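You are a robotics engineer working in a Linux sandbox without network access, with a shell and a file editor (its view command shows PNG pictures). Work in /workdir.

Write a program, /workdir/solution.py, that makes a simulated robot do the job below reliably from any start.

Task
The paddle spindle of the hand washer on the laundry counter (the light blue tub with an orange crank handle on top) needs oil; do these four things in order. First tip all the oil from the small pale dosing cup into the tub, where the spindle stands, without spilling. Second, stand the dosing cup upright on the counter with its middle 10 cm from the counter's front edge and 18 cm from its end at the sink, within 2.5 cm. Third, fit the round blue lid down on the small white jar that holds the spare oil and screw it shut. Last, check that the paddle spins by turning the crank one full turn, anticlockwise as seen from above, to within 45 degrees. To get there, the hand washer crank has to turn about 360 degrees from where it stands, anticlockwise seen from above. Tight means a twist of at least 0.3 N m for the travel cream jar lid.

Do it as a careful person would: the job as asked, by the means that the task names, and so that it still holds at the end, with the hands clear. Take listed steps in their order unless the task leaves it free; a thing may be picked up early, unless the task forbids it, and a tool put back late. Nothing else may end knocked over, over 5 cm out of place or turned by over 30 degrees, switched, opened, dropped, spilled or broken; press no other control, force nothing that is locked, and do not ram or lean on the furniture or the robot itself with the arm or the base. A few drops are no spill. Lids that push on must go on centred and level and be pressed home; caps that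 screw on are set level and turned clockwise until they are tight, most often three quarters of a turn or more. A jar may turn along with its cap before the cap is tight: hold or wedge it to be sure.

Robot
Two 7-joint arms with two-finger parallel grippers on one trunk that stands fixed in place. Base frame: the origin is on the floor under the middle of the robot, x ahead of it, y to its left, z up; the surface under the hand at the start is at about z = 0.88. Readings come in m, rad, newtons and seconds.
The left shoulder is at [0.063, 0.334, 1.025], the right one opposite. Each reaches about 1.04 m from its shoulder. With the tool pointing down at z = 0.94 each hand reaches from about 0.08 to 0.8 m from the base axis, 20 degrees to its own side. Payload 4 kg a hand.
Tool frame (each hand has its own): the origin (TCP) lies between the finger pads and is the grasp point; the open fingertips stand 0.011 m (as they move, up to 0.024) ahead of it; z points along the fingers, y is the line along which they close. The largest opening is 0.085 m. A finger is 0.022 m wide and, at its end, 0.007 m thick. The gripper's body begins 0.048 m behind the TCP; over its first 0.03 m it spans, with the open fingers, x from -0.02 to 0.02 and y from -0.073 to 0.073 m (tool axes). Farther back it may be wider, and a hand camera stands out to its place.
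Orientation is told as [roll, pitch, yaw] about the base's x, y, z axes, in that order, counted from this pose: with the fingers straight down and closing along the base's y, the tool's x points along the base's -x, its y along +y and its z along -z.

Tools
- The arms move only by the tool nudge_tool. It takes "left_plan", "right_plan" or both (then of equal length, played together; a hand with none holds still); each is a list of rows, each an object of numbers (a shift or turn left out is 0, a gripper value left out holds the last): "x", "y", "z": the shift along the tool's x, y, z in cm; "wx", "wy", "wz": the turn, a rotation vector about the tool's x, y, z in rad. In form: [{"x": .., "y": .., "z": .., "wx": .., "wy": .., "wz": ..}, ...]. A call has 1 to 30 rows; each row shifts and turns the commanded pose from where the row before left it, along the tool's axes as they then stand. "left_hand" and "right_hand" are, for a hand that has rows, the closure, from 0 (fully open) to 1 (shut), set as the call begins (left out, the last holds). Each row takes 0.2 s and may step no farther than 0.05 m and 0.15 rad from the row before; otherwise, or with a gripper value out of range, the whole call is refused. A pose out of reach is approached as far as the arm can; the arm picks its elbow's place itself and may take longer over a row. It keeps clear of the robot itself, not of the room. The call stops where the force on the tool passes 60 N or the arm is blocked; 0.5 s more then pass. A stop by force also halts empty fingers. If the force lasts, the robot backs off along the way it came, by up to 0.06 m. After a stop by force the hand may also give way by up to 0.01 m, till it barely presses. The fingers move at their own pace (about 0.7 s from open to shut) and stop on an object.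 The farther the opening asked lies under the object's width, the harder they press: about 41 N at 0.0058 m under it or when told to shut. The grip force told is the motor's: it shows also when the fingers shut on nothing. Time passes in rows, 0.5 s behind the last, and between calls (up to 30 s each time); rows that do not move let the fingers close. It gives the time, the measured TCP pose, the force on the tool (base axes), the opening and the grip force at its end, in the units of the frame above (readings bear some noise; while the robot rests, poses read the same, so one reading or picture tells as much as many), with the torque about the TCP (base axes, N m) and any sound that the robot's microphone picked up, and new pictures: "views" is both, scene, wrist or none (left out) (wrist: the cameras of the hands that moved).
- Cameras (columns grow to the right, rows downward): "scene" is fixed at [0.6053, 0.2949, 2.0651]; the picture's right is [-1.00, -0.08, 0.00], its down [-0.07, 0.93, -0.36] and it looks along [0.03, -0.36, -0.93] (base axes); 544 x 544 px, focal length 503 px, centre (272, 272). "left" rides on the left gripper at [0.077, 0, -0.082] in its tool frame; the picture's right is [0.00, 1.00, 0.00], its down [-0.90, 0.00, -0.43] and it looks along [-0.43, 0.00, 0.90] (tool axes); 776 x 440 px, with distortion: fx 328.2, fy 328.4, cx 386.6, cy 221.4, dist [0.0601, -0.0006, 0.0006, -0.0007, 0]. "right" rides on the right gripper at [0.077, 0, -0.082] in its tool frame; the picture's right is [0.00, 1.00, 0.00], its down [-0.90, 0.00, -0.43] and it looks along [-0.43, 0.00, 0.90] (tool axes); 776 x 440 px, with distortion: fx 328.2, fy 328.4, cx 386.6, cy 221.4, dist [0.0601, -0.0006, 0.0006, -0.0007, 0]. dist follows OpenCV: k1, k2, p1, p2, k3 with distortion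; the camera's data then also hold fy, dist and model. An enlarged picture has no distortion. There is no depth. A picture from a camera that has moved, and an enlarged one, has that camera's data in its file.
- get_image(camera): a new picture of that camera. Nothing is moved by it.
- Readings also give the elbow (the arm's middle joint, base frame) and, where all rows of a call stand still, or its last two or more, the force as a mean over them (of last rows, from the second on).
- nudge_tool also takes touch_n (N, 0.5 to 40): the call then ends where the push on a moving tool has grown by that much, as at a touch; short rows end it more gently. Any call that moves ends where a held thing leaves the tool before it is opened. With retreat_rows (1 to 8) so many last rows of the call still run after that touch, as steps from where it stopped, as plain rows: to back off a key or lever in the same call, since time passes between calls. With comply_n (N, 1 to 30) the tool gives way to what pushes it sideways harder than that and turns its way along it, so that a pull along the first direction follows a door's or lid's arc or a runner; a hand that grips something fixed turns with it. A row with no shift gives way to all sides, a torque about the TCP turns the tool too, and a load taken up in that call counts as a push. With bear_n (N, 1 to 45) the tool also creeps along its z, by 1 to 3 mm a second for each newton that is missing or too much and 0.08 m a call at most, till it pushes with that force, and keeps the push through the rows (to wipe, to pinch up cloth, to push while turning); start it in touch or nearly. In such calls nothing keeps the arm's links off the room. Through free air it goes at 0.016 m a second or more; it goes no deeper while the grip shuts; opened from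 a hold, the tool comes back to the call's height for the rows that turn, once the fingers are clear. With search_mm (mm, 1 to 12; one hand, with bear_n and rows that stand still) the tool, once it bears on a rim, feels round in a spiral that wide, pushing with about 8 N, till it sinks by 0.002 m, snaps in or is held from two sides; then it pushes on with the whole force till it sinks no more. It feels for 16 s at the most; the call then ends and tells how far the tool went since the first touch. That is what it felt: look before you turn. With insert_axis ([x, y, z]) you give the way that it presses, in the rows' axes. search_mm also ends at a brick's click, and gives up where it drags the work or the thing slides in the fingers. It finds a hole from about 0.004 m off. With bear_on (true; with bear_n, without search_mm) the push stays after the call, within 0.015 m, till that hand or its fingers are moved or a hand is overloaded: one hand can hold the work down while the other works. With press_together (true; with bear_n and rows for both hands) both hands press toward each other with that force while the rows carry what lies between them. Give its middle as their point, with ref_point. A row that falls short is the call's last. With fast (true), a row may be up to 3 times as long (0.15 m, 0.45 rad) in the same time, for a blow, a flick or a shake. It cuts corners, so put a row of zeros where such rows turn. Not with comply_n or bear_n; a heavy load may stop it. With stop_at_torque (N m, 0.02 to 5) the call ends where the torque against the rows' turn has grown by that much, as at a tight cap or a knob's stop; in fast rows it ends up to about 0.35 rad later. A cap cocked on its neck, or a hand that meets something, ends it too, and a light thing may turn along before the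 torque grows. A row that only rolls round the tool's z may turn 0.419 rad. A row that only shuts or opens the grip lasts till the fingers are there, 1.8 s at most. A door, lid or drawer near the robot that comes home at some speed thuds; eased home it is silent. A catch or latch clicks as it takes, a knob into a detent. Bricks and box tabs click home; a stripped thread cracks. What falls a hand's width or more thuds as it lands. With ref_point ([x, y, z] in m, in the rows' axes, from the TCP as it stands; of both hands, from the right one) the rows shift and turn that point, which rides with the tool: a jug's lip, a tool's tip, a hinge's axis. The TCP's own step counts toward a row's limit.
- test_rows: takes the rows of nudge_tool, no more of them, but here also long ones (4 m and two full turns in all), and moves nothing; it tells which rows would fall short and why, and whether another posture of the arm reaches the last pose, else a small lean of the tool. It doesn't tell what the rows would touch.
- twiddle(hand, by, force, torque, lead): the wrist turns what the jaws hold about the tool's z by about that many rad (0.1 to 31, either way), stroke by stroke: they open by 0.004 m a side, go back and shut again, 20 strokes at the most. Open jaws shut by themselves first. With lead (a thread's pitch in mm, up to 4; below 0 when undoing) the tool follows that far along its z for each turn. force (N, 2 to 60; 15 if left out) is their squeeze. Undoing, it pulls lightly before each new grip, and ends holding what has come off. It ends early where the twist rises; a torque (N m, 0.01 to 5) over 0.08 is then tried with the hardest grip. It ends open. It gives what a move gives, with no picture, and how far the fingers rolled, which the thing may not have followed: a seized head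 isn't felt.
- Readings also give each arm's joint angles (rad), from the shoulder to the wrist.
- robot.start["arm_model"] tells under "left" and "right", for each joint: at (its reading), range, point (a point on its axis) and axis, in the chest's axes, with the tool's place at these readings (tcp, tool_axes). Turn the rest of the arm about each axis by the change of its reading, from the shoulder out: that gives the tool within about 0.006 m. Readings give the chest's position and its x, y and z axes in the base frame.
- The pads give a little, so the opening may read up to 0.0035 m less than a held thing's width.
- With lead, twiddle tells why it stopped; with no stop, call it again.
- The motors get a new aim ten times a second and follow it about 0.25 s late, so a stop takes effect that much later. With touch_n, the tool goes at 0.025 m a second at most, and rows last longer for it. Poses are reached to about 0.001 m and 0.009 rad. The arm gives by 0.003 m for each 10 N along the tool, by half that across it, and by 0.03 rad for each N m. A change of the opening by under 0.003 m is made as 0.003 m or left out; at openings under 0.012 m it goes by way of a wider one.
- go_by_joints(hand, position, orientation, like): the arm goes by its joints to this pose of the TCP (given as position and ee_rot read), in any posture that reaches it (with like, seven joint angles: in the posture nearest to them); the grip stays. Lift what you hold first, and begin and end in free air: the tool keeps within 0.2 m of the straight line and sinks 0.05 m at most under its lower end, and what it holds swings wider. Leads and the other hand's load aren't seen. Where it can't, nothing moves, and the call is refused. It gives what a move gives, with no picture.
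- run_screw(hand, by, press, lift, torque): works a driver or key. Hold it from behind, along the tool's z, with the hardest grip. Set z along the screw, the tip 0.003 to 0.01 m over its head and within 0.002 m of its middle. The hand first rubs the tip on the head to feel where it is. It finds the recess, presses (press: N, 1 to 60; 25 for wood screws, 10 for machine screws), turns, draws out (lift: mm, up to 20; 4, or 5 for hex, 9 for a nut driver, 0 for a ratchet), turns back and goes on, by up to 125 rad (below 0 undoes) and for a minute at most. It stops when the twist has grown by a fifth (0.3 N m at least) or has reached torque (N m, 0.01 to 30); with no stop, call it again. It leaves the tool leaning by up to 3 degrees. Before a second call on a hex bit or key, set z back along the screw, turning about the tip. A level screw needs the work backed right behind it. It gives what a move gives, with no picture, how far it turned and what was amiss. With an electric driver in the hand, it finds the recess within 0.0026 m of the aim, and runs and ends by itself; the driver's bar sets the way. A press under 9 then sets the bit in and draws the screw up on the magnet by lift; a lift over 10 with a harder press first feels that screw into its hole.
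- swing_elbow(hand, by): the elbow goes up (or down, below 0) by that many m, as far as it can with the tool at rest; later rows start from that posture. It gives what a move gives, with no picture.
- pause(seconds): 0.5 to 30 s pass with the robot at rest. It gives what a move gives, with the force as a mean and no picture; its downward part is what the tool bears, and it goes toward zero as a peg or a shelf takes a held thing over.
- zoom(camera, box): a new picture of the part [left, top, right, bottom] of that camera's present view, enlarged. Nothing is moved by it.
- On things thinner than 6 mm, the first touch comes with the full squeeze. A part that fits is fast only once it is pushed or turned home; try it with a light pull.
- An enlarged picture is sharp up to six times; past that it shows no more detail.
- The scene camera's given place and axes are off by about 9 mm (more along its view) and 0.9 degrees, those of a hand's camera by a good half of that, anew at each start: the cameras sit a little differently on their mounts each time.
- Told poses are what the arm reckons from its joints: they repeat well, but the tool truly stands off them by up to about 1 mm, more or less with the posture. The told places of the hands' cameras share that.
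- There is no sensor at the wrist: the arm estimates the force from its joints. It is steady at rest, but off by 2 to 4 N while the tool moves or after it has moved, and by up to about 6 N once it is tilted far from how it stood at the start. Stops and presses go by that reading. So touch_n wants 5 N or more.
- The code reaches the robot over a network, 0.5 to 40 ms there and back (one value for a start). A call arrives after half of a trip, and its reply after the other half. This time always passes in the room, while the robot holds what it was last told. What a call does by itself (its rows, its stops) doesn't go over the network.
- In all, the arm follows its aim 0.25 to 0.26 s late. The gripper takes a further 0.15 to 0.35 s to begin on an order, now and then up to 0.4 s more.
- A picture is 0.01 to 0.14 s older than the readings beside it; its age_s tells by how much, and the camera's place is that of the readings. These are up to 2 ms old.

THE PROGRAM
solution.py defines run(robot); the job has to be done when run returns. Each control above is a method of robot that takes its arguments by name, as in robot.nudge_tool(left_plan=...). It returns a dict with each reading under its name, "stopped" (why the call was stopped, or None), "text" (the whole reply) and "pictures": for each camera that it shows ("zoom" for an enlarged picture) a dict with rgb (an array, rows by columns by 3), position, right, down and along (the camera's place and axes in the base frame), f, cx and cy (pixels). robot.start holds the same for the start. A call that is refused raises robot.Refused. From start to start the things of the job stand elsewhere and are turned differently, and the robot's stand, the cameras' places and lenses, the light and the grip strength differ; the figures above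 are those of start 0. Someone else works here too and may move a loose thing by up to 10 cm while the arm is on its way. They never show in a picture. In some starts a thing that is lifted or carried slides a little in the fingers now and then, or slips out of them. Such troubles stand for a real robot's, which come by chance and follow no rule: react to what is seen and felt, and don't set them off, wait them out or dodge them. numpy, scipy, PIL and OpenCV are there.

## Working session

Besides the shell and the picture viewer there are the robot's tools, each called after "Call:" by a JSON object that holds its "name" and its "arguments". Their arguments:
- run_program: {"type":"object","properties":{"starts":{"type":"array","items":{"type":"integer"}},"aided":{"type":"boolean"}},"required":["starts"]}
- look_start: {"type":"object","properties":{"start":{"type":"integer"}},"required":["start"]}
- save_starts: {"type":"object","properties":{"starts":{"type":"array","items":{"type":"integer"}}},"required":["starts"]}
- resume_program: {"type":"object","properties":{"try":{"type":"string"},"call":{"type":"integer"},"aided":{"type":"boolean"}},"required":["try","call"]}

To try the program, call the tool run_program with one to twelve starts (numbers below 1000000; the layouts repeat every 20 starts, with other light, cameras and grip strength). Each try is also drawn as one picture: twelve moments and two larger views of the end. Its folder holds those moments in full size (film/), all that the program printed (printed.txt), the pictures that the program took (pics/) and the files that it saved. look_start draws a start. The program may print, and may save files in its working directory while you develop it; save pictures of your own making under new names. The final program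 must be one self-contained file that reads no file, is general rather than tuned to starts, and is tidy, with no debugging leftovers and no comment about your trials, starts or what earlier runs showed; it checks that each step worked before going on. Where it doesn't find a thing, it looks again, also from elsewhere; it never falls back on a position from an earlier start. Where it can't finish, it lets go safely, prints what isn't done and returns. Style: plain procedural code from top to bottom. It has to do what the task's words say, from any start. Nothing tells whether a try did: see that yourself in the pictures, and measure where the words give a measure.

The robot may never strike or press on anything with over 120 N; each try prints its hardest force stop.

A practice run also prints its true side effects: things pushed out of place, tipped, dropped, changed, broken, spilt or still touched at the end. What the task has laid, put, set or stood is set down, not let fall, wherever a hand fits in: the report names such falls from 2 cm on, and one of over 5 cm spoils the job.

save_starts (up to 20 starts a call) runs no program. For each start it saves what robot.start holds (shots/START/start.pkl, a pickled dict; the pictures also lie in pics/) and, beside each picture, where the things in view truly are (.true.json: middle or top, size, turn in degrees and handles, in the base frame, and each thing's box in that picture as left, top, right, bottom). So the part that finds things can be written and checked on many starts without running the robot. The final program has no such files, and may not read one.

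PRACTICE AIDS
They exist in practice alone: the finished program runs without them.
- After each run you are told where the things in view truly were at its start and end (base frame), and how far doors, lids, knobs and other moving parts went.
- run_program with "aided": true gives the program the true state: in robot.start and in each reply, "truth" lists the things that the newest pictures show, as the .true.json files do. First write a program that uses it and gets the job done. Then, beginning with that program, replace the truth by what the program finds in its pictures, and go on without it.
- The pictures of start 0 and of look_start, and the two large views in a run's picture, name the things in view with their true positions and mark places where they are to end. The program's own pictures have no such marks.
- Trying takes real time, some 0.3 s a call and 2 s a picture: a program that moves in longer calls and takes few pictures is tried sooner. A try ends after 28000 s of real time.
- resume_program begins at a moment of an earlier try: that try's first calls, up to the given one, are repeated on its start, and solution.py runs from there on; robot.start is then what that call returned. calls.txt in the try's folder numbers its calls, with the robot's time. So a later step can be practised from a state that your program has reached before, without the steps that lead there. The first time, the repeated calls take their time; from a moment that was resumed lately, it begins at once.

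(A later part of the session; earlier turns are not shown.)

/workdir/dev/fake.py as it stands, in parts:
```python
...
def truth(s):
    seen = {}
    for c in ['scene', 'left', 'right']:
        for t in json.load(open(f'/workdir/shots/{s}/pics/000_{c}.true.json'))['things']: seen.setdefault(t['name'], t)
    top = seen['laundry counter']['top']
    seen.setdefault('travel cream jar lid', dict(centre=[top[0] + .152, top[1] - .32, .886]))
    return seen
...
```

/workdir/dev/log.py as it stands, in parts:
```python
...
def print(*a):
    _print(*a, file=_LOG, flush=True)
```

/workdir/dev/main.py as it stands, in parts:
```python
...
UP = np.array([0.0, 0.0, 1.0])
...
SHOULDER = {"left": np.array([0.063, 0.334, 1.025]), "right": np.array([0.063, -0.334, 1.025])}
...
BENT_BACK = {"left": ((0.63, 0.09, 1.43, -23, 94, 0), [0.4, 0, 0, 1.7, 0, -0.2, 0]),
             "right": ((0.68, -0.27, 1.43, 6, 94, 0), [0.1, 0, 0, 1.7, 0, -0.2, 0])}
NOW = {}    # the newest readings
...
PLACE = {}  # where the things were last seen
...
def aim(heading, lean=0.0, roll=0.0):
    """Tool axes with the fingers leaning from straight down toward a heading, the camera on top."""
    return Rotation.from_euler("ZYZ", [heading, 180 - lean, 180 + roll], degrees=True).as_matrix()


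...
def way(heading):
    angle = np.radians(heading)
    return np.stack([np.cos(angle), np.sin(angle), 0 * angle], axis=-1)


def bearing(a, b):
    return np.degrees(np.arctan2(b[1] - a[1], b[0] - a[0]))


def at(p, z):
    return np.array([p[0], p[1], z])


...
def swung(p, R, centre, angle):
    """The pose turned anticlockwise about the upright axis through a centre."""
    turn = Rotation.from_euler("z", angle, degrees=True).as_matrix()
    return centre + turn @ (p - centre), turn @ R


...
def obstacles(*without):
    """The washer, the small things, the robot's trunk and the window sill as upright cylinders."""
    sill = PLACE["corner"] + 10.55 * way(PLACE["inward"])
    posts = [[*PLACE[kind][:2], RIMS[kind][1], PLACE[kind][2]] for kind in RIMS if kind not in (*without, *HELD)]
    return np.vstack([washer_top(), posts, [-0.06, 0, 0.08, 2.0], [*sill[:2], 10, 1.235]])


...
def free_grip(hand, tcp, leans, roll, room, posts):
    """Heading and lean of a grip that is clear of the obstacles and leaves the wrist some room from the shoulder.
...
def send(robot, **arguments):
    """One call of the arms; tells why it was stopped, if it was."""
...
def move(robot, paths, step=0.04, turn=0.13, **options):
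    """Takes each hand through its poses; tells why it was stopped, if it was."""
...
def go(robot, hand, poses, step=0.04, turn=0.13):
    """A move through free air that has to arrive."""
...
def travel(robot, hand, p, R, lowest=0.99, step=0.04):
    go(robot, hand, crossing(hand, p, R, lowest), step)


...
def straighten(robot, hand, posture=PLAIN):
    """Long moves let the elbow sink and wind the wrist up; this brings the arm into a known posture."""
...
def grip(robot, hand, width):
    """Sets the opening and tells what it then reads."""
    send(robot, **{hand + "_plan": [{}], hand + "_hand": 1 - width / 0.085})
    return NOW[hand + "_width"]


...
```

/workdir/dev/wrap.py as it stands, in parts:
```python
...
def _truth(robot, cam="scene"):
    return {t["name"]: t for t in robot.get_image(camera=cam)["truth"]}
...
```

```bash
cd /workdir; sed -n 420,942p solution.py
```

```text
    """The place where the views show a thing's round top best, or None."""
    height, outer, inner, enough = RIMS[kind]
    step = 0.003 if kind == "tub" else 0.002 if near is None else 0.001
    low, high = ((0.12, -0.56), (0.98, 0.66)) if near is None else (near - reach - outer, near + reach + outer)
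    points = grid(low, high, top or height, step)
    span = np.arange(-int(outer / step) - 3, int(outer / step) + 4) * step
    offset = span[:, None] + 1j * span + 1e-9
    ring = np.exp(-((abs(offset) - outer) / step - 0.3) ** 2)
    if inner:
        ring -= np.exp(-((abs(offset) - inner) / step + 0.3) ** 2)
    ring /= abs(ring).sum()
    outward = np.conj(offset) / abs(offset)
    edges, lines, cover = 0, 0, 0.0
    for view in views:
        rgb, seen = sample(view, points)
        dx, dy = np.gradient(cv2.GaussianBlur(shade(kind, rgb), (0, 0), 0.7))
        edge = seen * (dx + 1j * dy) / np.sqrt(dx ** 2 + dy ** 2 + 0.03 ** 2)
        edges, lines, cover = edges + edge, lines + edge ** 2, cover + seen
    score = fftconvolve(edges, outward * ring, "same").real + fftconvolve(lines, outward ** 2 * abs(ring), "same").real
    score /= 2 * fftconvolve(cover, abs(ring), "same") + 0.1 + 0.1 * len(views)
    other = PLACE.get({"cup": "jar", "jar": "cup"}.get(kind))
    if other is not None:
        score[np.linalg.norm(points[..., :2] - other[:2], axis=2) < 0.035] = 0
    best = np.unravel_index(score.argmax(), score.shape)
    return points[best] if score[best] > enough else None


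def fit_ring(view, kind, centre):
    """Centre, radius and fit (0 to 1) of the outline of a thing's top, from a near guess."""
    centre, radius = centre.copy(), RIMS[kind][1]
    spokes = way(np.arange(0, 360, 4))
    model = spokes + UP
    for reach in (0.004, 0.0025, 0.0015):
        along = np.arange(-reach - 0.001, reach + 0.0011, 0.0002)
        rgb, seen = sample(view, centre + (radius + along)[:, None] * spokes[:, None])
        fall = -gaussian_filter1d(shade(kind, rgb), 1.5, order=1)[:, 5:-5]
        edge, clear = along[5:-5][fall.argmax(1)], seen.all(1) * (50 * fall.max(1)).clip(0, 1)
        change = np.zeros(3)
        for scale in (0.003, 0.002, 0.001, 0.0007, 0.0005, 0.0005):
            weight = clear / (1 + ((edge - model @ change) / scale) ** 2) ** 2
            change = np.linalg.solve(model.T * weight @ model + 0.01 * np.eye(3), model.T @ (weight * edge))
        centre[:2] += change[:2]
        radius += change[2]
    return centre, radius, weight.mean()


def measure(view, kind, near, reach=0.12, top=None):
    """The exact place of a thing's top in a close view, or None."""
    rough = find_ring([view], kind, near, reach, top)
    if rough is None:
        return None
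    centre, radius, fit = fit_ring(view, kind, rough)
    return centre if fit > 0.2 and abs(radius - RIMS[kind][1]) < 0.002 else None


def find_washer(views):
    """Notes the tub's middle and the directions of its crank and its bridge; tells whether it could."""
    tub = find_ring(views, "tub")
    if tub is None:
        return False
    ahead, aside = way(np.arange(360))[:, None], way(np.arange(360) + 90)[:, None]
    rod = np.array([0.008 * way(a) + z * UP for a in range(0, 360, 45) for z in np.linspace(1.105, 1.145, 5)])
    bar = at(tub, 1.08) + np.linspace(0.08, 0.115, 8)[:, None] * ahead
    orange, white, cover = np.zeros((3, 360))
    for view in views:
        rgb, seen = sample(view, at(tub, 0) + CRANK_RADIUS * ahead + rod)
        orange += (seen & (rgb[..., 0] > 1.2 * rgb[..., 1]) & (rgb[..., 0] > 1.6 * rgb[..., 2])).mean(1)
        cover += seen.mean(1)
        strips = [sample(view, bar + s * aside) for s in (-0.027, -0.009, 0.009, 0.027)]
        red = np.array([np.log(rgb[..., 0] + 20) for rgb, _ in strips])
        white += ((red[1:3].min(0) - red[::3].max(0)) * np.all([seen for _, seen in strips], 0)).mean(1)
    orange, white = gaussian_filter1d([orange / (cover + 0.2), white], 4, mode="wrap")
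    if orange.max() < 0.45 or white.max() < 0.08:
        return False
    PLACE.update(tub=tub, crank=float(orange.argmax()), bridge=float(white.argmax()))
    return True


def first_line(points, lines, normal, within):
    """Distance along a normal, and strength, of the farthest long straight edge across it."""
    distance = points[within] @ way(normal)
    bins = np.round((distance - distance.min()) / 0.002).astype(int)
    count = np.bincount(bins)
    across = (lines[within] * np.exp(-2j * np.radians(normal))).real.clip(0)
    strength = np.bincount(bins, across) / count.clip(count.max() / 2)
    peaks, _ = find_peaks(strength, height=0.6 * strength.max(), prominence=0.15)
    return (distance.min() + 0.002 * peaks[-1], strength[peaks[-1]]) if len(peaks) else (0, 0)


def find_counter(views):
    """Notes the counter's front corner at the sink and the way inward; tells whether it could."""
    points = grid((0.12, -0.58), (0.68, 0.3), COUNTER, 0.002)
    layers = []
    for view in views:
        rgb, seen = sample(view, points)
        dx, dy = np.gradient(np.log(cv2.GaussianBlur(rgb, (0, 0), 0.8) + 15), axis=(0, 1))
        layers.append(np.where(seen, ((dx + 1j * dy) ** 2).sum(2) / (dx ** 2 + dy ** 2 + 0.02 ** 2).sum(2), np.nan))
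    layers = np.array(layers)
    shown = (~np.isnan(layers)).sum(0) > 1
    lines = np.zeros(shown.shape, complex)
    lines[shown] = np.nanmedian(layers.real[:, shown], 0) + 1j * np.nanmedian(layers.imag[:, shown], 0)
    in_front = shown & (points[..., 0] < 0.5) & (points[..., 1] > -0.25)
    fronts = {normal: first_line(points, lines, normal, in_front) for normal in np.arange(-8, 8.1, 0.5)}
    inward = max(fronts, key=lambda normal: fronts[normal][1])
    front, front_strength = fronts[inward]
    depth = points @ way(inward) - front
    at_sink = shown & (depth > 0) & (depth < 0.3) & (points[..., 1] < -0.15)
    end, end_strength = first_line(points, lines, inward + 90, at_sink)
    if min(front_strength, end_strength) < 0.4:
        return False
    PLACE.update(corner=front * way(inward) + end * way(inward + 90), inward=inward)
    return True


def find_cloth(views):
    """The heading from a coloured cloth that lies against the cup's foot to the cup, or None."""
    cup = PLACE["cup"]
    points = grid(cup - 0.12, cup + 0.12, COUNTER + 0.006, 0.002)
    rgb, seen = map(np.array, zip(*(sample(view, points) for view in views)))
    for view, shown in zip(views, seen):
        sight = camera(view)[0] - points
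        for height in (0.01, 0.03, 0.05):
            shown &= apart((points + sight * height / sight[..., 2:]).T, cup).T > 0.029
    coloured = (seen & (np.ptp(rgb, axis=3) > 0.45 * (rgb.max(3) + 15))).sum(0) > 0.6 * seen.sum(0)
    distance = apart(points.T, cup).T
    cloth = (cv2.medianBlur(coloured.astype(np.uint8), 3) > 0) & (distance > 0.02) & (distance < 0.085)
    cloth &= apart(points.T, PLACE["lid"]).T > 0.04
    if cloth.sum() < 200:
        return None
    outline = cv2.convexHull(cv2.findNonZero(cloth.astype(np.uint8)))
    close = points[(cv2.fillConvexPoly(np.zeros(cloth.shape, np.uint8), outline, 1) > 0) & (distance < 0.05)]
    return bearing(close.mean(0), cup) if len(close) > 270 else None


def oil_in_cup(view):
    """Whether the floor of the held cup looks deep olive rather than grey or faintly tinted."""
    floor = view["tcp"] - 0.02 * UP + np.linspace(0.002, 0.012, 6)[:, None, None] * way(np.arange(0, 360, 20))
    rgb, _ = sample(view, floor)
    return (rgb[..., 1] > 1.75 * rgb[..., 2]).mean() > 0.3


def search(robot, kind):
    """Looks over the counter for a thing that isn't where it was, from the nearest lookout on."""
    views = []
    for spot in sorted(LOOKOUTS, key=lambda spot: apart(spot, PLACE[kind])):
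        travel(robot, "left", at(spot, 1.18), aim(bearing(SHOULDER["left"], spot), 0 if HELD else 15))
        views += look(robot, "left")
        found = find_ring(views, kind)
        if found is not None and len(views) > 1:
            PLACE[kind] = found
            return
    raise Stuck(f"the {kind} isn't to be seen")


def still_there(robot, view, kind, within=0.015):
    """Notes where a thing stands now, searching if need be; tells whether that is near its old place."""
    found = measure(view, kind, PLACE[kind])
    if found is None:
        search(robot, kind)
        return False
    moved = apart(found, PLACE[kind])
    PLACE[kind] = found
    return moved < within


def look_at_washer(robot):
    views = []
    for back, turn in ((0.07, 10), (0.14, -10), (0.16, 40)):
        travel(robot, "right", at(PLACE["tub"], 1.3) - back * way(turn), aim(turn, 35))
        views += look(robot, "right")
        if find_washer(views):
            return
    raise Stuck("the washer isn't to be seen")


def washer_moved(robot):
    """Tells whether the washer has left its place; if so, the left hand makes room and the right finds it again."""
    tub = find_ring(look(robot, "right"), "tub", PLACE["tub"])
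    if tub is not None and apart(tub, PLACE["tub"]) < 0.012:
        return False
    travel(robot, "left", *station(0.42, 0.15, 1.2, -20, HELD.get("cup", 25), 0), lowest=1.2, step=0.025)
    look_at_washer(robot)
    go(robot, "right", [station(*REST["right"])])
    return True


# ---------------------------------------------------------------- the steps

def survey(robot):
    """Looks at the counter from several sides, calibrates the cameras and finds all the things."""
    views = [view_of("left"), view_of("right")]
    for view in views:
        MOUNT[view["hand"]] = np.r_[(view["position"] - view["tcp"]) @ view["axes"], 0, 0, 0]
    for stations in (SURVEY, SECOND_SURVEY):
        for left, right in stations:
            if move(robot, {"left": [station(*left)], "right": [station(*right)]}):
                raise Stuck(f"the arms were stopped: {NOW['stopped']}")
            views += look(robot, "left", "right")
        calibrated = calibrate(views)
        for kind in ("cup", "jar", "lid"):
            PLACE[kind] = find_ring(views, kind)
        missing = [kind for kind in ("cup", "jar", "lid") if PLACE[kind] is None]
        missing += [name for name, find in (("washer", find_washer), ("counter", find_counter)) if not find(views)]
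        if calibrated and not missing:
            break
    if missing:
        raise Stuck("not found: " + ", ".join(missing))
    PLACE["cloth"] = find_cloth(views)
    go(robot, "right", [station(*REST["right"])])


def take(robot, kind, special=None):
    """Finds the cup or the lid again from close by and grips it with the left hand.

    A special grip is given as the TCP's height, the heading and the lean.
    """
    height, leans, roll, opening = GRASPS[kind]
    straighten(robot, "left")
    for _ in range(8):
        grip(robot, "left", 0.085)
        usual = height, *free_grip("left", at(PLACE[kind], height), leans, roll, 0.33, obstacles(kind))
        height, heading, lean = special or usual
        R = aim(heading, lean, roll)
        travel(robot, "left", at(PLACE[kind], height + 0.09) - 0.04 * at(R[:, 0], 0), R)
        NOW.update(robot.swing_elbow(hand="left", by=0.2))
        if washer_moved(robot) or not still_there(robot, *look(robot, "left"), kind):
            continue
        grasp = at(PLACE[kind], height)
        go(robot, "left", [(at(grasp, RIMS[kind][0] + 0.03), R)])
        grip(robot, "left", opening)
        if not move(robot, {"left": [(grasp, R)]}, step=0.005, touch_n=10):
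            found = measure(*look(robot, "left"), kind, PLACE[kind], reach=0.01)
            if found is not None and apart(found, grasp) < 0.006 and abs(grip(robot, "left", 0) - 0.055) < 0.008:
                HELD[kind] = lean
                return
        grip(robot, "left", 0.085)
        rise(robot, "left", 0.07)
    raise Stuck(f"the {kind} couldn't be gripped")


def set_down(robot, place):
    """Lowers what the left hand holds until it stands at a place, lets go and rises."""
    (kind, lean), = HELD.items()
    height, _, roll, _ = GRASPS[kind]
    heading, _ = free_grip("left", at(place, height), (lean,), roll, 0.33, obstacles())
    R = aim(heading, lean, roll)
    travel(robot, "left", at(place, height + 0.02), R, lowest=height + 0.07, step=0.025)
    if not move(robot, {"left": [(at(place, height - 0.016), R)]}, step=0.002, touch_n=5):
        raise Stuck(f"the {kind} didn't meet the counter")
    release(robot, 0.085)
    PLACE[kind] = at(place, RIMS[kind][0])
    go(robot, "left", [(at(place, height + 0.07), R), (at(place, height + 0.09) - 0.04 * at(R[:, 0], 0), R)], step=0.02)


def pin_cloth(robot, spot, posts):
    """Presses the shut right fingers on a spot of a cloth; gives the poses that lead away from it."""
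    R = aim(*free_grip("right", spot, (65,), 0, 0.285, posts))
    pin = spot - 0.015 * R[:, 2]
    waiting = pin + 0.12 * UP - 0.04 * at(R[:, 2], 0)
    travel(robot, "right", waiting, R)
    go(robot, "right", [(pin + 0.015 * UP, R)], step=0.02)
    move(robot, {"right": [(pin - 0.015 * UP, R)]}, step=0.002, touch_n=8)
    for _ in range(10):
        if NOW["right_ft_force"][2] < 35:
            move(robot, {"right": [(pose("right")[0] - 0.005 * UP, R)]}, step=0.003)
    return [(pin + 0.04 * UP, R), (waiting, R)]


def draw_cup(robot, away):
    """Leans the held cup toward the pinned cloth and draws it off, until nothing pulls on it any more."""
    cup, R = pose("left")
    foot, slack = at(cup, COUNTER + 0.003) - 0.022 * way(away), np.array(NOW["left_ft_force"])
    for tilt in (24, 32):
        turn = Rotation.from_rotvec(tilt * way(away - 90), degrees=True).as_matrix()
        leaning = foot + turn @ (cup - foot)
        path = [(leaning + out * way(away) + up * UP, turn @ R) for out, up in ((0.012, 0.007), (0.055, 0.013))]
        move(robot, {"left": path}, step=0.002, turn=0.04)
        if (slack - NOW["left_ft_force"]) @ way(away) < 8:
            go(robot, "left", [(cup + 0.06 * way(away) + 0.03 * UP, R)], turn=0.06)
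            return
        move(robot, {"left": [path[0], (cup, R)]}, step=0.005, turn=0.06)
    raise Stuck("a cloth clings to the cup")


def take_off_cloth(robot, away):
    """Takes the cup from a cloth that may cling to its foot, while the right hand keeps the cloth in place."""
    first_seen = PLACE["cup"]
    side = np.sign(way(away - 90) @ (first_seen - SHOULDER["left"]))
    take(robot, "cup", special=(0.914, away - 90 * side, 45))
    cup, R = pose("left")
    if apart(cup, first_seen) > 0.02:
        return
    grip(robot, "right", 0)
    straighten(robot, "right", BENT_BACK)
    balls = [*zip(cup + HAND[11:, :3] @ R.T, HAND[11:, 3]), (cup + 0.06 * way(away), 0.03)]
    posts = np.vstack([obstacles(), [[x, y, radius, z + radius] for (x, y, z), radius in balls]])
    retreat = pin_cloth(robot, at(cup, 0.895) - 0.062 * way(away), posts)
    try:
        draw_cup(robot, away)
    finally:
        go(robot, "right", retreat, step=0.01)
        straighten(robot, "right")
        go(robot, "right", [station(*REST["right"])])
        grip(robot, "right", 0.085)


def tip_cup(robot):
    """Tips the held cup over the tub and rights it again; tells whether the tub still stood there for it."""
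    path = plan_pour()
    p, R = pose("left")
    outward = bearing(SHOULDER["left"], PLACE["tub"])
    side = np.sign(np.cross(p - SHOULDER["left"], R[:, 2])[2])
    above = at(SHOULDER["left"], 1.2) + 0.73 * way(outward)
    travel(robot, "left", above, aim(outward + 20 * side, HELD["cup"]), step=0.025)
    if washer_moved(robot):
        return False
    go(robot, "left", [(above, path[0][1])])
    NOW.update(robot.swing_elbow(hand="left", by=0.2))
    travel(robot, "left", *path[0], lowest=1.17, step=0.02)
    if washer_moved(robot):
        return False
    go(robot, "left", path[1:], step=0.01, turn=0.05)
    NOW.update(robot.pause(seconds=4))
    go(robot, "left", path[::-1], step=0.01, turn=0.05)
    travel(robot, "left", above, path[0][1], lowest=1.17)
    return True


def pour_oil(robot):
    if PLACE["cloth"] is not None:
        take_off_cloth(robot, PLACE["cloth"])
        PLACE["cloth"] = None
    for _ in range(5):
        if not HELD:
            take(robot, "cup")
        if tip_cup(robot) and not oil_in_cup(*look(robot, "left")):
            return
    raise Stuck("oil is left in the cup")


def stand_cup(robot):
    goal = PLACE["corner"] + 0.10 * way(PLACE["inward"]) + 0.18 * way(PLACE["inward"] + 90)
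    for _ in range(4):
        if not HELD:
            take(robot, "cup")
        set_down(robot, goal)
        still_there(robot, *look(robot, "left"), "cup")
        if apart(PLACE["cup"], goal) < 0.015:
            return
    raise Stuck("the cup doesn't stand at its place")


def held_lid(view):
    """From the TCP to the middle of the held lid's top; its size in the picture gives its depth."""
    centre, radius, fit = fit_ring(view, "lid", view["tcp"] - (GRASPS["lid"][0] - RIMS["lid"][0]) * UP)
    origin, _ = camera(view)
    return origin + (centre - origin) * RIMS["lid"][1] / radius - view["tcp"] if fit > 0.35 else None


def start_lid(robot):
    """Sets the held lid on the jar and runs it down the thread; tells whether it then sits there."""
    for _ in range(5):
        R = aim(bearing(SHOULDER["left"], PLACE["jar"]), 0, GRASPS["lid"][2])
        travel(robot, "left", at(PLACE["jar"], 0.98) - 0.06 * R[:, 0], R, lowest=0.97, step=0.03)
        view, = look(robot, "left")
        if still_there(robot, view, "jar"):
            break
    else:
        raise Stuck("the jar keeps moving")
    lid = held_lid(view)
    if lid is None:
        set_down(robot, PLACE["lid"])
        return False
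    seat = at(PLACE["jar"], SEATED_LID) - lid
    go(robot, "left", [(at(seat, 0.98), R), (seat + 0.014 * UP, R)], step=0.02)
    if not move(robot, {"left": [(seat - 0.006 * UP, R)]}, step=0.001, touch_n=6):
        return False
    press = float(np.clip(0.6 * NOW["left_finger_force"], 10, 20))  # any more would slide the fingers down the lid
    send(robot, left_plan=[{}] * 4, bear_n=press)
    for _ in range(3):
        if send(robot, left_plan=[{"wz": 0.1}] * 13, bear_n=press, stop_at_torque=0.6, ref_point=(R.T @ lid).tolist()):
            break
    release(robot, 0.08)
    rise(robot, "left", 0.06)
    R = aim(bearing(SHOULDER["left"], PLACE["jar"]), 0, 40)
    go(robot, "left", [(at(PLACE["jar"], 1.02) - 0.04 * R[:, 0], R)])
    found = measure(*look(robot, "left"), "lid", PLACE["jar"], reach=0.02, top=SEATED_LID + 0.001)
    if found is None:
        return False
    PLACE.update(lid=found, jar=at(found, RIMS["jar"][0]))
    return True


def tighten_lid(robot):
    """The right hand holds the jar while the left, leaning out of its way, turns the lid tight."""
    jar = at(PLACE["jar"], 0)
    heading, lean = free_grip("right", jar + 0.902 * UP, (62,), 0, 0.265, obstacles("jar", "lid"))
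    hold, hold_axes = jar + 0.902 * UP - 0.008 * way(heading), aim(heading, lean)
    lead = np.clip(bearing(SHOULDER["left"], jar) + 135 - heading, -10, 30)
    R = aim(heading + 180 + lead, 30, 180)
    grasp = jar + 0.9255 * UP - 0.018 * R[:, 2]
    stroke = [swung(grasp, R, jar, -angle) for angle in np.arange(0, lead + 31, 2)]
    waiting = grasp + 0.08 * way(heading) + 0.1 * UP
    go(robot, "left", [(waiting, R)])
    straighten(robot, "right", BENT_BACK)
    travel(robot, "right", hold + 0.05 * UP, hold_axes)
    go(robot, "right", [(hold, hold_axes)], step=0.01)
    if abs(grip(robot, "right", 0) - 0.054) > 0.006:
        raise Stuck("the right hand didn't get hold of the jar")
    go(robot, "left", [(grasp - 0.04 * R[:, 2], R), (grasp, R)], step=0.015)
    firm_strokes = 0
    for _ in range(12):
        if abs(grip(robot, "left", 0) - 0.058) > 0.004:
            break
        stopped = move(robot, {"left": stroke[1:]}, stop_at_torque=0.8)
        if stopped and "torque" not in stopped:
            break
        twist = NOW["left_moment"][2]
        grip(robot, "left", 0.075)
        firm_strokes += bool(stopped) or twist - NOW["left_moment"][2] > 0.3  # in a weak hold the jar slips first
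        if firm_strokes == 2:
            break
        go(robot, "left", stroke[:1])
    grip(robot, "left", 0.08)
    p, turned = pose("left")
    go(robot, "left", [(p - 0.05 * turned[:, 2], turned), (waiting, R)])
    travel(robot, "left", *station(*REST["left"]))
    grip(robot, "right", 0.085)
    rise(robot, "right", 0.1)
    if firm_strokes < 2:
        raise Stuck("the lid didn't come tight")
    if measure(*look(robot, "right"), "lid", jar, reach=0.02, top=SEATED_LID) is None:
        raise Stuck("the lid isn't seen on the jar")


def close_jar(robot):
    for _ in range(5):
        if not HELD:
            take(robot, "lid")
        if start_lid(robot):
            return tighten_lid(robot)
    raise Stuck("the lid doesn't sit on the jar")


def turn_crank(robot):
    """The handle is fixed to the crank, so the hand turns with it, a quarter of a turn at a time."""
    grip(robot, "right", 0.06)
    straighten(robot, "right")
    look_at_washer(robot)
    start, turned = PLACE["crank"] - PLACE["bridge"], 0
    for _ in range(5):
        tub, angle, outward = at(PLACE["tub"], 0), PLACE["crank"], bearing(SHOULDER["right"], PLACE["tub"])
        lean = np.interp(apart(tub, SHOULDER["right"]), (0.6, 0.68), (45, 56))  # keeps the camera off the window sill
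        while turned < 358:
            off = (angle - outward + 50) % 90 - 50
            by = min(45 - off, 360 - turned)
            grasp, R = tub + CRANK_RADIUS * way(angle) + 1.13 * UP, aim(outward + off, lean)
            if pose("right")[0][2] > 1.2:
                go(robot, "right", [(grasp - 0.08 * R[:, 2], R)])
                if move(robot, {"right": [(grasp, R)]}, step=0.005, touch_n=8):
                    break
            else:
                go(robot, "right", [(grasp, R)])
            if abs(grip(robot, "right", 0) - 0.0235) > 0.005:
                break
            go(robot, "right", [swung(grasp, R, tub, part) for part in np.linspace(0, by, int(by / 4) + 2)[1:]])
            grip(robot, "right", 0.06)
            angle, turned = angle + by, turned + by
        grip(robot, "right", 0.06)
        back_off(robot, "right", 0.08)
        look_at_washer(robot)
        turned += (PLACE["crank"] - PLACE["bridge"] - start - turned + 180) % 360 - 180
        if turned > 340:
            return
    raise Stuck(f"the crank turned by {turned:.0f} degrees only")


def persist(robot, step):
    """Does a step, and takes it up again when the carried thing slips out of the fingers."""
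    for _ in range(4):
        try:
            return step(robot)
        except Slipped as slip:
            print(f"Once more: {slip}.")
    raise Stuck("things keep slipping out of the fingers")


def withdraw(robot, hand):
    grip(robot, hand, 0.085)
    p, R = pose(hand)
    p = p - 0.05 * R[:, 2]
    move(robot, {hand: [(p, R), (at(p, max(p[2], 1.18)), R)]}, step=0.02)


def let_go(robot):
    """Puts back what is carried, or else lowers it where it is; opens both hands and lifts them clear."""
    try:
        withdraw(robot, "right")
        if HELD:
            set_down(robot, PLACE[next(iter(HELD))])
    except (Stuck, robot.Refused) as trouble:
        print(f"Not put back: {trouble}.")
    if HELD:
        HELD.clear()
        p, R = pose("left")
        move(robot, {"left": [(at(p, COUNTER), R)]}, step=0.005, touch_n=6)
    withdraw(robot, "left")


def run(robot):
    for notes in (NOW, MOUNT, PLACE, HELD):
        notes.clear()
    NOW.update(robot.start)
    steps = [("pour the oil into the tub", pour_oil), ("stand the cup at its place", stand_cup),
             ("screw the lid on the jar", close_jar), ("turn the crank once", turn_crank)]
    try:
        survey(robot)
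        while steps:
            persist(robot, steps[0][1])
            print(f"Done: {steps.pop(0)[0]}.")
    except (Stuck, robot.Refused) as trouble:
        print(f"Stopped: {trouble}. Not done: {'; '.join(name for name, _ in steps)}.")
        let_go(robot)
```

```bash
cd /workdir; sed -n 105,135p runs/083_start257/calls.txt | cut -c1-220; ls runs/083_start257; ls dev
```

```text
105 260.3 s nudge_tool
106 261.8 s nudge_tool
107 266.9 s nudge_tool
108 268.2 s nudge_tool
109 271.6 s nudge_tool
110 272.9 s nudge_tool
111 278.0 s nudge_tool
112 278.7 s nudge_tool
113 280.6 s nudge_tool
114 284.3 s nudge_tool
115 285.0 s nudge_tool
116 286.3 s nudge_tool
117 288.4 s nudge_tool
118 289.7 s nudge_tool
119 290.4 s nudge_tool
120 292.1 s nudge_tool
121 294.2 s nudge_tool
122 294.9 s nudge_tool
calls.txt
film
film.png
pics
printed.txt
solution.py
base.py
c1.py
check_end.py
check_end2.py
cups_after.png
cups_cmp.png
cups_exp.png
data.py
ds.py
e1.py
e10.py
e11.py
e12.py
e13.py
e2.py
e3.py
e4.py
e5.py
e6.py
e7.py
e8.py
e9.py
exp_film.py
exp_sheet.py
exp_slip.py
fake.py
fitik.py
jaw.py
k2.py
kin.py
lg.sh
lid.py
log.py
main.py
main_v1.py
main_v2.py
main_v3.py
main_v4.py
main_v5.py
main_v6.py
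main_v7.py
mont.py
mounts.pkl
oil_stats.py
oil_stats2.py
plan.py
pull.sh
rect.py
see.py
show.sh
sim.py
slip237.png
t1.py
t2.py
t3.py
t4.py
t5.py
t6.py
t7.py
t8.py
t9.py
tri.py
tub_moves.png
v1.py
v2.py
v3.py
v4.py
v5.py
v6.py
widths.py
wrap.py
x1.py
x10.py
x11.py
x12.py
x13.py
x14.py
x15.py
x2.py
x3.py
x4.py
x5.py
x6.py
x7.py
x7b.py
x8.py
x9.py
xl.py
```

```bash
cd /workdir; python3 - <<'E'
import json
L=[json.loads(l) for l in open('runs/084_start257/truth.jsonl')]
for d in L[-4:]:
    print(d['tag'], d['time'])
    for t in d['truth'] or []:
        if 'jar' in t['name']: print('   ', t)
E
grep -n "tighten_lid" runs/084_start257/log.txt | cut -c1-260 | tail -32; cat dev/exp_film.py | head -30
```

```text
start_lid 163.4
    {'name': 'travel cream jar', 'centre': [0.293, 0.273, 0.903], 'size': [0.056, 0.056, 0.047], 'yaw': 116.0, 'tilt': 0, 'foot_top_z': [0.88, 0.927]}
    {'name': 'travel cream jar lid', 'centre': [0.293, 0.273, 0.925], 'size': [0.058, 0.057, 0.012], 'yaw': -117.0, 'tilt': 0, 'foot_top_z': [0.919, 0.931]}
tighten_lid 242.8
    {'name': 'travel cream jar', 'centre': [0.304, 0.248, 0.903], 'size': [0.056, 0.056, 0.047], 'yaw': 90.0, 'tilt': 0, 'foot_top_z': [0.88, 0.927]}
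    {'name': 'travel cream jar lid', 'centre': [0.304, 0.248, 0.924], 'size': [0.058, 0.057, 0.012], 'yaw': 164.0, 'tilt': 0, 'foot_top_z': [0.918, 0.93]}
look_at_washer 258.6
    {'name': 'travel cream jar', 'centre': [0.304, 0.248, 0.903], 'size': [0.056, 0.056, 0.047], 'yaw': 90.0, 'tilt': 0, 'foot_top_z': [0.88, 0.927]}
    {'name': 'travel cream jar lid', 'centre': [0.304, 0.248, 0.924], 'size': [0.058, 0.057, 0.012], 'yaw': 164.0, 'tilt': 0, 'foot_top_z': [0.918, 0.93]}
look_at_washer 320.5
    {'name': 'travel cream jar', 'centre': [0.304, 0.248, 0.903], 'size': [0.056, 0.056, 0.047], 'yaw': 90.0, 'tilt': 0, 'foot_top_z': [0.88, 0.927]}
    {'name': 'travel cream jar lid', 'centre': [0.304, 0.248, 0.924], 'size': [0.058, 0.057, 0.012], 'yaw': 164.0, 'tilt': 0, 'foot_top_z': [0.918, 0.93]}
144:75 tighten_lid:823 l t168.1 [0.3208, 0.3562, 1.0419] q [-0.1,0.0,0.6,2.0,-0.5,1.4,-0.9] F [-1.9, 1.3, -1.0] M [-0.43, -0.24, 0.0] w 0.0799 0.0 {left: 21} 
150:79 tighten_lid:825 r t189.6 [0.2914, 0.2645, 0.9498] q [0.9,0.6,-0.4,2.1,-0.2,-0.7,0.4] F [3.3, 0.3, -2.9] M [0.18, -0.03, 0.39] w 0.0853 0.0 {right: 26} 
151:80 tighten_lid:826 r t191.1 [0.2926, 0.2643, 0.902] q [0.9,0.7,-0.4,2.1,-0.2,-0.8,0.3] F [3.2, 0.2, -1.6] M [0.29, -0.06, 0.38] w 0.0853 0.1 {right: 5} 
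152:81 tighten_lid:827 r t192.7 [0.2924, 0.2642, 0.9023] q [0.9,0.7,-0.4,2.1,-0.2,-0.8,0.3] F [3.9, -0.6, -2.0] M [0.37, 0.0, 0.52] w 0.0562 19.9 {right: 1, right_hand: 1.0} 
153:82 tighten_lid:829 l t195.2 [0.2925, 0.2812, 0.9406] q [0.0,0.0,0.5,2.4,-0.6,1.0,-0.8] F [-2.0, -0.7, -0.2] M [0.07, -0.15, 0.25] w 0.0799 0.1 {left: 10} 
154:83 tighten_lid:832 l t197.0 [0.2935, 0.2818, 0.9416] q [0.0,0.0,0.5,2.4,-0.6,1.0,-0.8] F [0.9, 1.1, 0.5] M [-0.21, -0.26, 0.09] w 0.0583 20.2 {left: 1, left_hand: 1.0} 
155:84 tighten_lid:834 l t204.8 [0.301, 0.2764, 0.9412] q [0.1,0.3,0.4,2.0,-0.4,1.3,-0.3] F [3.7, -3.6, -1.4] M [-0.4, 0.22, 0.36] w 0.0583 19.8 {left: 30, stop_at_torque: 0.8} 
156:85 tighten_lid:838 l t206.9 [0.3014, 0.2758, 0.941] q [0.1,0.3,0.4,2.0,-0.4,1.3,-0.3] F [-1.1, 1.6, -0.4] M [-0.28, -0.04, 0.11] w 0.0752 0.0 {left: 1, left_hand: 0.118} 
157:86 tighten_lid:842 l t209.0 [0.2907, 0.2835, 0.9408] q [0.0,0.1,0.5,2.4,-0.6,1.0,-0.8] F [-1.0, 0.4, -0.8] M [-0.17, -0.15, -0.06] w 0.0752 0.0 {left: 8} 
158:87 tighten_lid:832 l t210.8 [0.2915, 0.2838, 0.9414] q [0.0,0.1,0.5,2.4,-0.6,1.0,-0.8] F [-1.5, -0.6, 2.0] M [-0.05, -0.33, 0.03] w 0.0565 19.4 {left: 1, left_hand: 1.0} 
159:88 tighten_lid:834 l t220.7 [0.3092, 0.2817, 0.9454] q [0.1,0.3,0.3,2.0,-0.3,1.3,-0.3] F [13.3, 6.8, 10.4] M [-0.21, -0.13, 0.21] w 0.0443 18.3 {left: 30, stop_at_torque: 0.8} 
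162:89 tighten_lid:838 l t221.8 [0.3005, 0.2781, 0.9401] q [0.1,0.3,0.3,2.0,-0.3,1.3,-0.3] F [-0.1, 1.2, -1.4] M [-0.22, 0.05, 0.11] w 0.0756 0.1 {left: 1, left_hand: 0.118} 
165:90 tighten_lid:842 l t224.2 [0.2928, 0.282, 0.9416] q [0.0,0.0,0.5,2.4,-0.6,1.0,-0.8] F [-1.0, -0.6, -0.5] M [-0.07, -0.08, -0.11] w 0.0756 0.0 {left: 9} 
166:91 tighten_lid:832 l t226.0 [0.2918, 0.2813, 0.9418] q [0.0,0.0,0.5,2.4,-0.6,1.0,-0.8] F [-2.9, -1.3, -0.4] M [-0.16, -0.11, -0.03] w 0.0565 19.9 {left: 1, left_hand: 1.0} 
167:92 tighten_lid:834 l t227.1 [0.2933, 0.2816, 0.9419] q [0.0,0.1,0.5,2.4,-0.6,1.0,-0.8] F [-2.5, 0.1, 0.7] M [-0.2, -0.23, -0.1] w 0.0565 19.7 {left: 30, stop_at_torque: 0.8} stopped in row 3 (left hand): the torque grew by the amount asked; the commanded p
168:93 tighten_lid:838 l t228.2 [0.2933, 0.2816, 0.9419] q [0.0,0.1,0.5,2.4,-0.6,1.0,-0.8] F [-1.1, -0.2, -0.2] M [-0.16, -0.16, -0.05] w 0.0752 0.1 {left: 1, left_hand: 0.118} 
169:94 tighten_lid:842 l t228.9 [0.2933, 0.2815, 0.9407] q [0.0,0.1,0.5,2.4,-0.6,1.0,-0.8] F [-2.3, 0.2, -0.4] M [-0.19, -0.44, 0.12] w 0.0752 0.0 {left: 1} 
170:95 tighten_lid:832 l t230.7 [0.2928, 0.2813, 0.9411] q [0.0,0.1,0.5,2.4,-0.6,1.0,-0.8] F [-2.3, -0.7, -0.1] M [0.08, -0.3, 0.1] w 0.0565 19.8 {left: 1, left_hand: 1.0} 
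171:96 tighten_lid:834 l t232.0 [0.2938, 0.2818, 0.9411] q [0.0,0.1,0.5,2.3,-0.6,1.0,-0.8] F [-1.0, -0.1, 0.4] M [0.16, -0.21, -0.05] w 0.0565 19.2 {left: 30, stop_at_torque: 0.8} stopped in row 4 (left hand): the torque grew by the amount asked; the commanded
172:97 tighten_lid:838 l t233.1 [0.2936, 0.2818, 0.9411] q [0.0,0.1,0.5,2.4,-0.6,1.0,-0.8] F [-1.4, -1.1, -0.2] M [0.13, -0.21, 0.04] w 0.0752 0.1 {left: 1, left_hand: 0.118} 
173:98 tighten_lid:843 l t234.2 [0.2936, 0.2818, 0.9411] q [0.0,0.1,0.5,2.4,-0.6,1.0,-0.8] F [-1.4, -1.1, -0.2] M [0.13, -0.24, 0.04] w 0.0803 0.0 {left: 1, left_hand: 0.059} 
174:99 tighten_lid:845 l t235.8 [0.3207, 0.3559, 1.0415] q [-0.1,0.0,0.6,2.0,-0.5,1.4,-0.9] F [-0.6, 0.8, -0.1] M [-0.18, -0.12, -0.12] w 0.0803 0.1 {left: 5} 
175:100 tighten_lid:846 l t239.1 [0.5006, 0.4205, 1.1592] q [0.1,0.3,0.4,1.1,-0.1,1.7,-0.6] F [-1.6, -0.1, -1.2] M [-0.23, -0.34, -0.03] w 0.0803 0.1 {left: 14} 
176:101 tighten_lid:847 r t240.4 [0.2949, 0.2638, 0.9016] q [1.0,0.7,-0.4,2.1,-0.2,-0.8,0.4] F [3.8, 0.3, -1.2] M [0.15, 0.05, 0.32] w 0.0853 0.1 {right: 1, right_hand: 0.0} 
179:102 tighten_lid:848 r t242.1 [0.2952, 0.2638, 1.0013] q [1.0,0.5,-0.3,2.1,-0.4,-0.5,0.4] F [1.9, 1.4, -2.8] M [0.51, -0.04, 0.29] w 0.0853 0.0 {right: 6} 
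180:103 tighten_lid:851 r t242.8 [0.295, 0.2639, 1.0016] q [1.0,0.5,-0.3,2.1,-0.4,-0.5,0.4] F [2.0, 1.2, -2.9] M [0.54, -0.01, 0.32] w 0.0853 0.1 {right: 1, views: wrist} 


def run(robot):
    NOW.update(robot.start)
    p, R = pose("left")
    axis = aim(0, 55).T @ UP
    heading = bearing(np.zeros(3), R[:, 2])
    side = 1 if np.abs(aim(heading, 88, 137) - R).sum() < np.abs(aim(heading, 88, -137) - R).sum() else -1
    print("side", side)
    high = at(p, 1.24)

    def route(lean, roll):
        return [(high, aim(heading, 55 + s * (lean - 55), s * roll)) for s in np.linspace(0, 1, 6)]

    def inspect(path):
        move(robot, {"left": path[::-1]}, turn=0.1)
        look(robot, "left")
        turn = Rotation.from_rotvec(4 * way(heading + 90), degrees=True).as_matrix()
        move(robot, {"left": [(high, turn @ path[0][1])]}, turn=0.02)
        look(robot, "left")
    inspect(route(88, side * 137))
    for lean, roll, seconds in ((100, side * 160, 30), (88, -side * 137, 3), (100, -side * 160, 3), (100, -side * 160, 30)):
        path = route(lean, roll)
        move(robot, {"left": path}, turn=0.1)
        print("tilt", np.degrees(np.arccos((pose("left")[1] @ axis)[2])))
        robot.pause(seconds=seconds)
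        inspect(path)
```

```bash
cd /workdir; cat > dev/exp_tight.py <<'E'


def experiment(robot):
    NOW.update(robot.start)
    PLACE.update(jar=np.array([0.300, 0.250, 0.927]), lid=np.array([0.300, 0.250, 0.931]), tub=np.array([0.685, -0.182, 1.04]),
                 crank=180.0, bridge=3.0, cup=np.array([0.33, -0.19, 0.935]), corner=np.array([0.23, -0.37, 0]), inward=0.0)

    def state(tag):
        send(robot, left_plan=[{}] * 3, views="wrist")
        T = {t["name"]: t for t in NOW["truth"]}
        j, l = T.get("travel cream jar"), T.get("travel cream jar lid")
        print(tag, "Mz", NOW["left_moment"][2], "right Mz", NOW["right_moment"][2], "w", NOW["left_width"], "jar", j and (j["centre"], j["yaw"]), "lid", l and (l["centre"], l["yaw"]),
              "rel", j and l and (l["yaw"] - j["yaw"]) % 360)
    T = _truth(robot)
    print({k: (v.get("centre"), v.get("yaw")) for k, v in T.items() if "jar" in k})
    if "travel cream jar" in T:
        PLACE["jar"] = at(T["travel cream jar"]["centre"], 0.927)
    jar = at(PLACE["jar"], 0)
    heading, lean = free_grip("right", jar + 0.902 * UP, (62,), 0, 0.265, obstacles("jar", "lid"))
    hold, hold_axes = jar + 0.902 * UP - 0.008 * way(heading), aim(heading, lean)
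    lead = np.clip(bearing(SHOULDER["left"], jar) + 135 - heading, -10, 30)
    R = aim(heading + 180 + lead, 30, 180)
    grasp = jar + 0.9255 * UP - 0.018 * R[:, 2]
    waiting = grasp + 0.08 * way(heading) + 0.1 * UP
    go(robot, "left", [(waiting, R)])
    grip(robot, "right", 0.085)
    straighten(robot, "right", BENT_BACK)
    travel(robot, "right", hold + 0.05 * UP, hold_axes)
    go(robot, "right", [(hold, hold_axes)], step=0.01)
    print("hold", grip(robot, "right", 0))
    go(robot, "left", [(grasp - 0.04 * R[:, 2], R), (grasp, R)], step=0.015)
    state("open")
    grip(robot, "left", 0)
    state("shut")
    for angle in np.arange(1, 13, 1.0):
        move(robot, {"left": [swung(grasp, R, jar, -angle)]})
        state(f"turn {angle}")
    grip(robot, "left", 0.075)
    state("open")
E
cat dev/main.py dev/wrap.py dev/exp_tight.py > solution.py
```

```text
(no output)
```

Call:
{"name": "resume_program", "arguments": {"try": "083_start257", "call": 122, "aided": true}}

```text
start 257: the program ran to its end; ended at 354 s after 39 calls; force stops 0; side effects: travel pot is still touched; picture: runs/085_start257/film.png
truly, at the start (base frame, m): dosing cup middle [0.469, -0.09, 0.908], turned -83.0 degrees; hand washer middle [0.686, -0.176, 0.98], turned -89.0 degrees; laundry counter top [0.378, 0.38, 0.88], turned -90.0 degrees; travel cream jar middle [0.293, 0.273, 0.903], turned 123.0 degrees; hand washer crank middle [0.659, -0.176, 1.028], turned to -0.0 degrees (shut 0.0, open 360.0); scouring sponge middle [0.35, -0.32, 0.896]; blue sock middle [0.378, 0.085, 0.883], its own corners [[0.427, 0.161, 0.883], [0.369, 0.184, 0.883], [0.3, 0.018, 0.883], [0.356, -0.029, 0.883]], 100% lying open; travel cream jar lid middle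 [0.53, 0.06, 0.886], turned 90.0 degrees; red sock middle [0.486, 0.304, 0.883], its own corners [[0.507, 0.392, 0.883], [0.444, 0.394, 0.883], [0.436, 0.215, 0.883], [0.505, 0.189, 0.883]], 100% lying open
truly, at the end (base frame, m): dosing cup middle [0.327, -0.189, 0.908], turned -106.0 degrees; hand washer middle [0.685, -0.182, 0.98], turned -87.0 degrees; laundry counter top [0.378, 0.38, 0.88], turned -90.0 degrees; travel cream jar middle [0.3, 0.247, 0.904], turned 85.0 degrees; hand washer crank middle [0.659, -0.181, 1.028], turned to 351.3 degrees (shut 0.0, open 360.0); travel cream jar lid middle [0.3, 0.247, 0.925], turned 162.0 degrees; blue sock middle [0.378, 0.085, 0.883], its own corners [[0.427, 0.161, 0.883], [0.369, 0.184, 0.883], [0.3, 0.018, 0.883], [0.356, -0.029, 0.883]], 100% lying open; red sock middle [0.486, 0.304, 0.883], its own corners [[0.507, 0.392, 0.883], [0.444, 0.394, 0.883], [0.436, 0.215, 0.883], [0.505, 0.189, 0.883]], 100% lying open; top middle laundry counter drawer middle [0.397, 0.38, 0.671], slid to 0.0 (shut 0.0, open 0.38); green flannel middle [0.387, 0.553, 0.883], its own corners [[0.524, 0.411, 0.886], [0.531, 0.671, 0.888], [0.267, 0.685, 0.883], [0.259, 0.425, 0.883]], 100% lying open; laundry soap bar middle [0.61, 0.17, 0.893], turned 90.0 degrees; canvas shoe middle [0.65, 0.48, 0.943], turned 98.0 degrees; scrubbing brush middle [0.73, 0.167, 0.922], turned 95.0 degrees
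truly, parts that move: hand washer crank turns from 0 (shut) to 360 (open) degrees: -0 at the start, -0 to 351.3 on the way, 351.3 at the end; tap spout turns from 0 (shut) to 60 (open) degrees: 0 at the start, 0 to 0 on the way, 0 at the end; top middle laundry counter drawer slides from 0 (shut) to 380 (open) mm: 0 at the start, 0 to 0 on the way, 0 at the end; mould remover spray trigger turns from 0 (shut) to 20 (open) degrees: -0 at the start, -0 to -0 on the way, -0 at the end
{'travel cream jar': ([0.3, 0.25, 0.903], 94.0), 'travel cream jar lid': ([0.3, 0.25, 0.924], 171.0)}
hold 0.0554
open Mz 0.05 right Mz 0.47 w 0.0799 jar ([0.301, 0.25, 0.904], 93.0) lid ([0.301, 0.25, 0.925], 170.0) rel 77.0
shut Mz 0.03 right Mz 0.45 w 0.0576 jar ([0.301, 0.25, 0.904], 93.0) lid ([0.301, 0.25, 0.925], 170.0) rel 77.0
turn 1.0 Mz 0.5 right Mz 0.1 w 0.0576 jar ([0.3, 0.25, 0.904], 93.0) lid ([0.3, 0.25, 0.925], 170.0) rel 77.0
turn 2.0 Mz 0.73 right Mz -0.02 w 0.0576 jar ([0.299, 0.249, 0.904], 92.0) lid ([0.299, 0.249, 0.925], 169.0) rel 77.0
turn 3.0 Mz 0.61 right Mz 0.15 w 0.0576 jar ([0.3, 0.249, 0.904], 90.0) lid ([0.3, 0.249, 0.925], 167.0) rel 77.0
turn 4.0 Mz 0.39 right Mz 0.09 w 0.0576 jar ([0.3, 0.249, 0.904], 89.0) lid ([0.3, 0.249, 0.925], 166.0) rel 77.0
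turn 5.0 Mz 0.35 right Mz 0.08 w 0.0576 jar ([0.3, 0.249, 0.904], 89.0) lid ([0.3, 0.249, 0.925], 166.0) rel 77.0
turn 6.0 Mz 0.37 right Mz 0.08 w 0.0576 jar ([0.3, 0.249, 0.904], 88.0) lid ([0.3, 0.249, 0.925], 165.0) rel 77.0
turn 7.0 Mz 0.33 right Mz 0.05 w 0.0576 jar ([0.3, 0.249, 0.904], 87.0) lid ([0.3, 0.249, 0.925], 163.0) rel 76.0
turn 8.0 Mz 0.36 right Mz 0.04 w 0.0576 jar ([0.3, 0.249, 0.904], 86.0) lid ([0.3, 0.249, 0.925], 163.0) rel 77.0
turn 9.0 Mz 0.53 right Mz 0.0 w 0.0576 jar ([0.3, 0.249, 0.904], 85.0) lid ([0.3, 0.249, 0.925], 162.0) rel 77.0
turn 10.0 Mz 0.45 right Mz 0.01 w 0.0572 jar ([0.3, 0.249, 0.904], 85.0) lid ([0.3, 0.249, 0.925], 162.0) rel 77.0
turn 11.0 Mz 0.57 right Mz -0.07 w 0.0572 jar ([0.3, 0.249, 0.904], 84.0) lid ([0.3, 0.249, 0.925], 161.0) rel 77.0
turn 12.0 Mz 0.51 right Mz -0.13 w 0.0572 jar ([0.3, 0.248, 0.904], 84.0) lid ([0.3, 0.249, 0.925], 161.0) rel 77.0
open Mz 0.01 right Mz 0.29 w 0.0752 jar ([0.3, 0.247, 0.904], 85.0) lid ([0.3, 0.247, 0.925], 162.0) rel 77.0
```

```bash
cd /workdir; cp dev/main.py solution.py; md5sum solution.py; d=$(ls -d runs/085* | tail -1); echo $d; cat $d/printed.txt | cut -c1-220
```

```text
8daa49b1f7a360e72b8a9a38071c8b27  solution.py
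runs/085_start257
{'travel cream jar': ([0.3, 0.25, 0.903], 94.0), 'travel cream jar lid': ([0.3, 0.25, 0.924], 171.0)}
hold 0.0554
open Mz 0.05 right Mz 0.47 w 0.0799 jar ([0.301, 0.25, 0.904], 93.0) lid ([0.301, 0.25, 0.925], 170.0) rel 77.0
shut Mz 0.03 right Mz 0.45 w 0.0576 jar ([0.301, 0.25, 0.904], 93.0) lid ([0.301, 0.25, 0.925], 170.0) rel 77.0
turn 1.0 Mz 0.5 right Mz 0.1 w 0.0576 jar ([0.3, 0.25, 0.904], 93.0) lid ([0.3, 0.25, 0.925], 170.0) rel 77.0
turn 2.0 Mz 0.73 right Mz -0.02 w 0.0576 jar ([0.299, 0.249, 0.904], 92.0) lid ([0.299, 0.249, 0.925], 169.0) rel 77.0
turn 3.0 Mz 0.61 right Mz 0.15 w 0.0576 jar ([0.3, 0.249, 0.904], 90.0) lid ([0.3, 0.249, 0.925], 167.0) rel 77.0
turn 4.0 Mz 0.39 right Mz 0.09 w 0.0576 jar ([0.3, 0.249, 0.904], 89.0) lid ([0.3, 0.249, 0.925], 166.0) rel 77.0
turn 5.0 Mz 0.35 right Mz 0.08 w 0.0576 jar ([0.3, 0.249, 0.904], 89.0) lid ([0.3, 0.249, 0.925], 166.0) rel 77.0
turn 6.0 Mz 0.37 right Mz 0.08 w 0.0576 jar ([0.3, 0.249, 0.904], 88.0) lid ([0.3, 0.249, 0.925], 165.0) rel 77.0
turn 7.0 Mz 0.33 right Mz 0.05 w 0.0576 jar ([0.3, 0.249, 0.904], 87.0) lid ([0.3, 0.249, 0.925], 163.0) rel 76.0
turn 8.0 Mz 0.36 right Mz 0.04 w 0.0576 jar ([0.3, 0.249, 0.904], 86.0) lid ([0.3, 0.249, 0.925], 163.0) rel 77.0
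turn 9.0 Mz 0.53 right Mz 0.0 w 0.0576 jar ([0.3, 0.249, 0.904], 85.0) lid ([0.3, 0.249, 0.925], 162.0) rel 77.0
turn 10.0 Mz 0.45 right Mz 0.01 w 0.0572 jar ([0.3, 0.249, 0.904], 85.0) lid ([0.3, 0.249, 0.925], 162.0) rel 77.0
turn 11.0 Mz 0.57 right Mz -0.07 w 0.0572 jar ([0.3, 0.249, 0.904], 84.0) lid ([0.3, 0.249, 0.925], 161.0) rel 77.0
turn 12.0 Mz 0.51 right Mz -0.13 w 0.0572 jar ([0.3, 0.248, 0.904], 84.0) lid ([0.3, 0.249, 0.925], 161.0) rel 77.0
open Mz 0.01 right Mz 0.29 w 0.0752 jar ([0.3, 0.247, 0.904], 85.0) lid ([0.3, 0.247, 0.925], 162.0) rel 77.0
```

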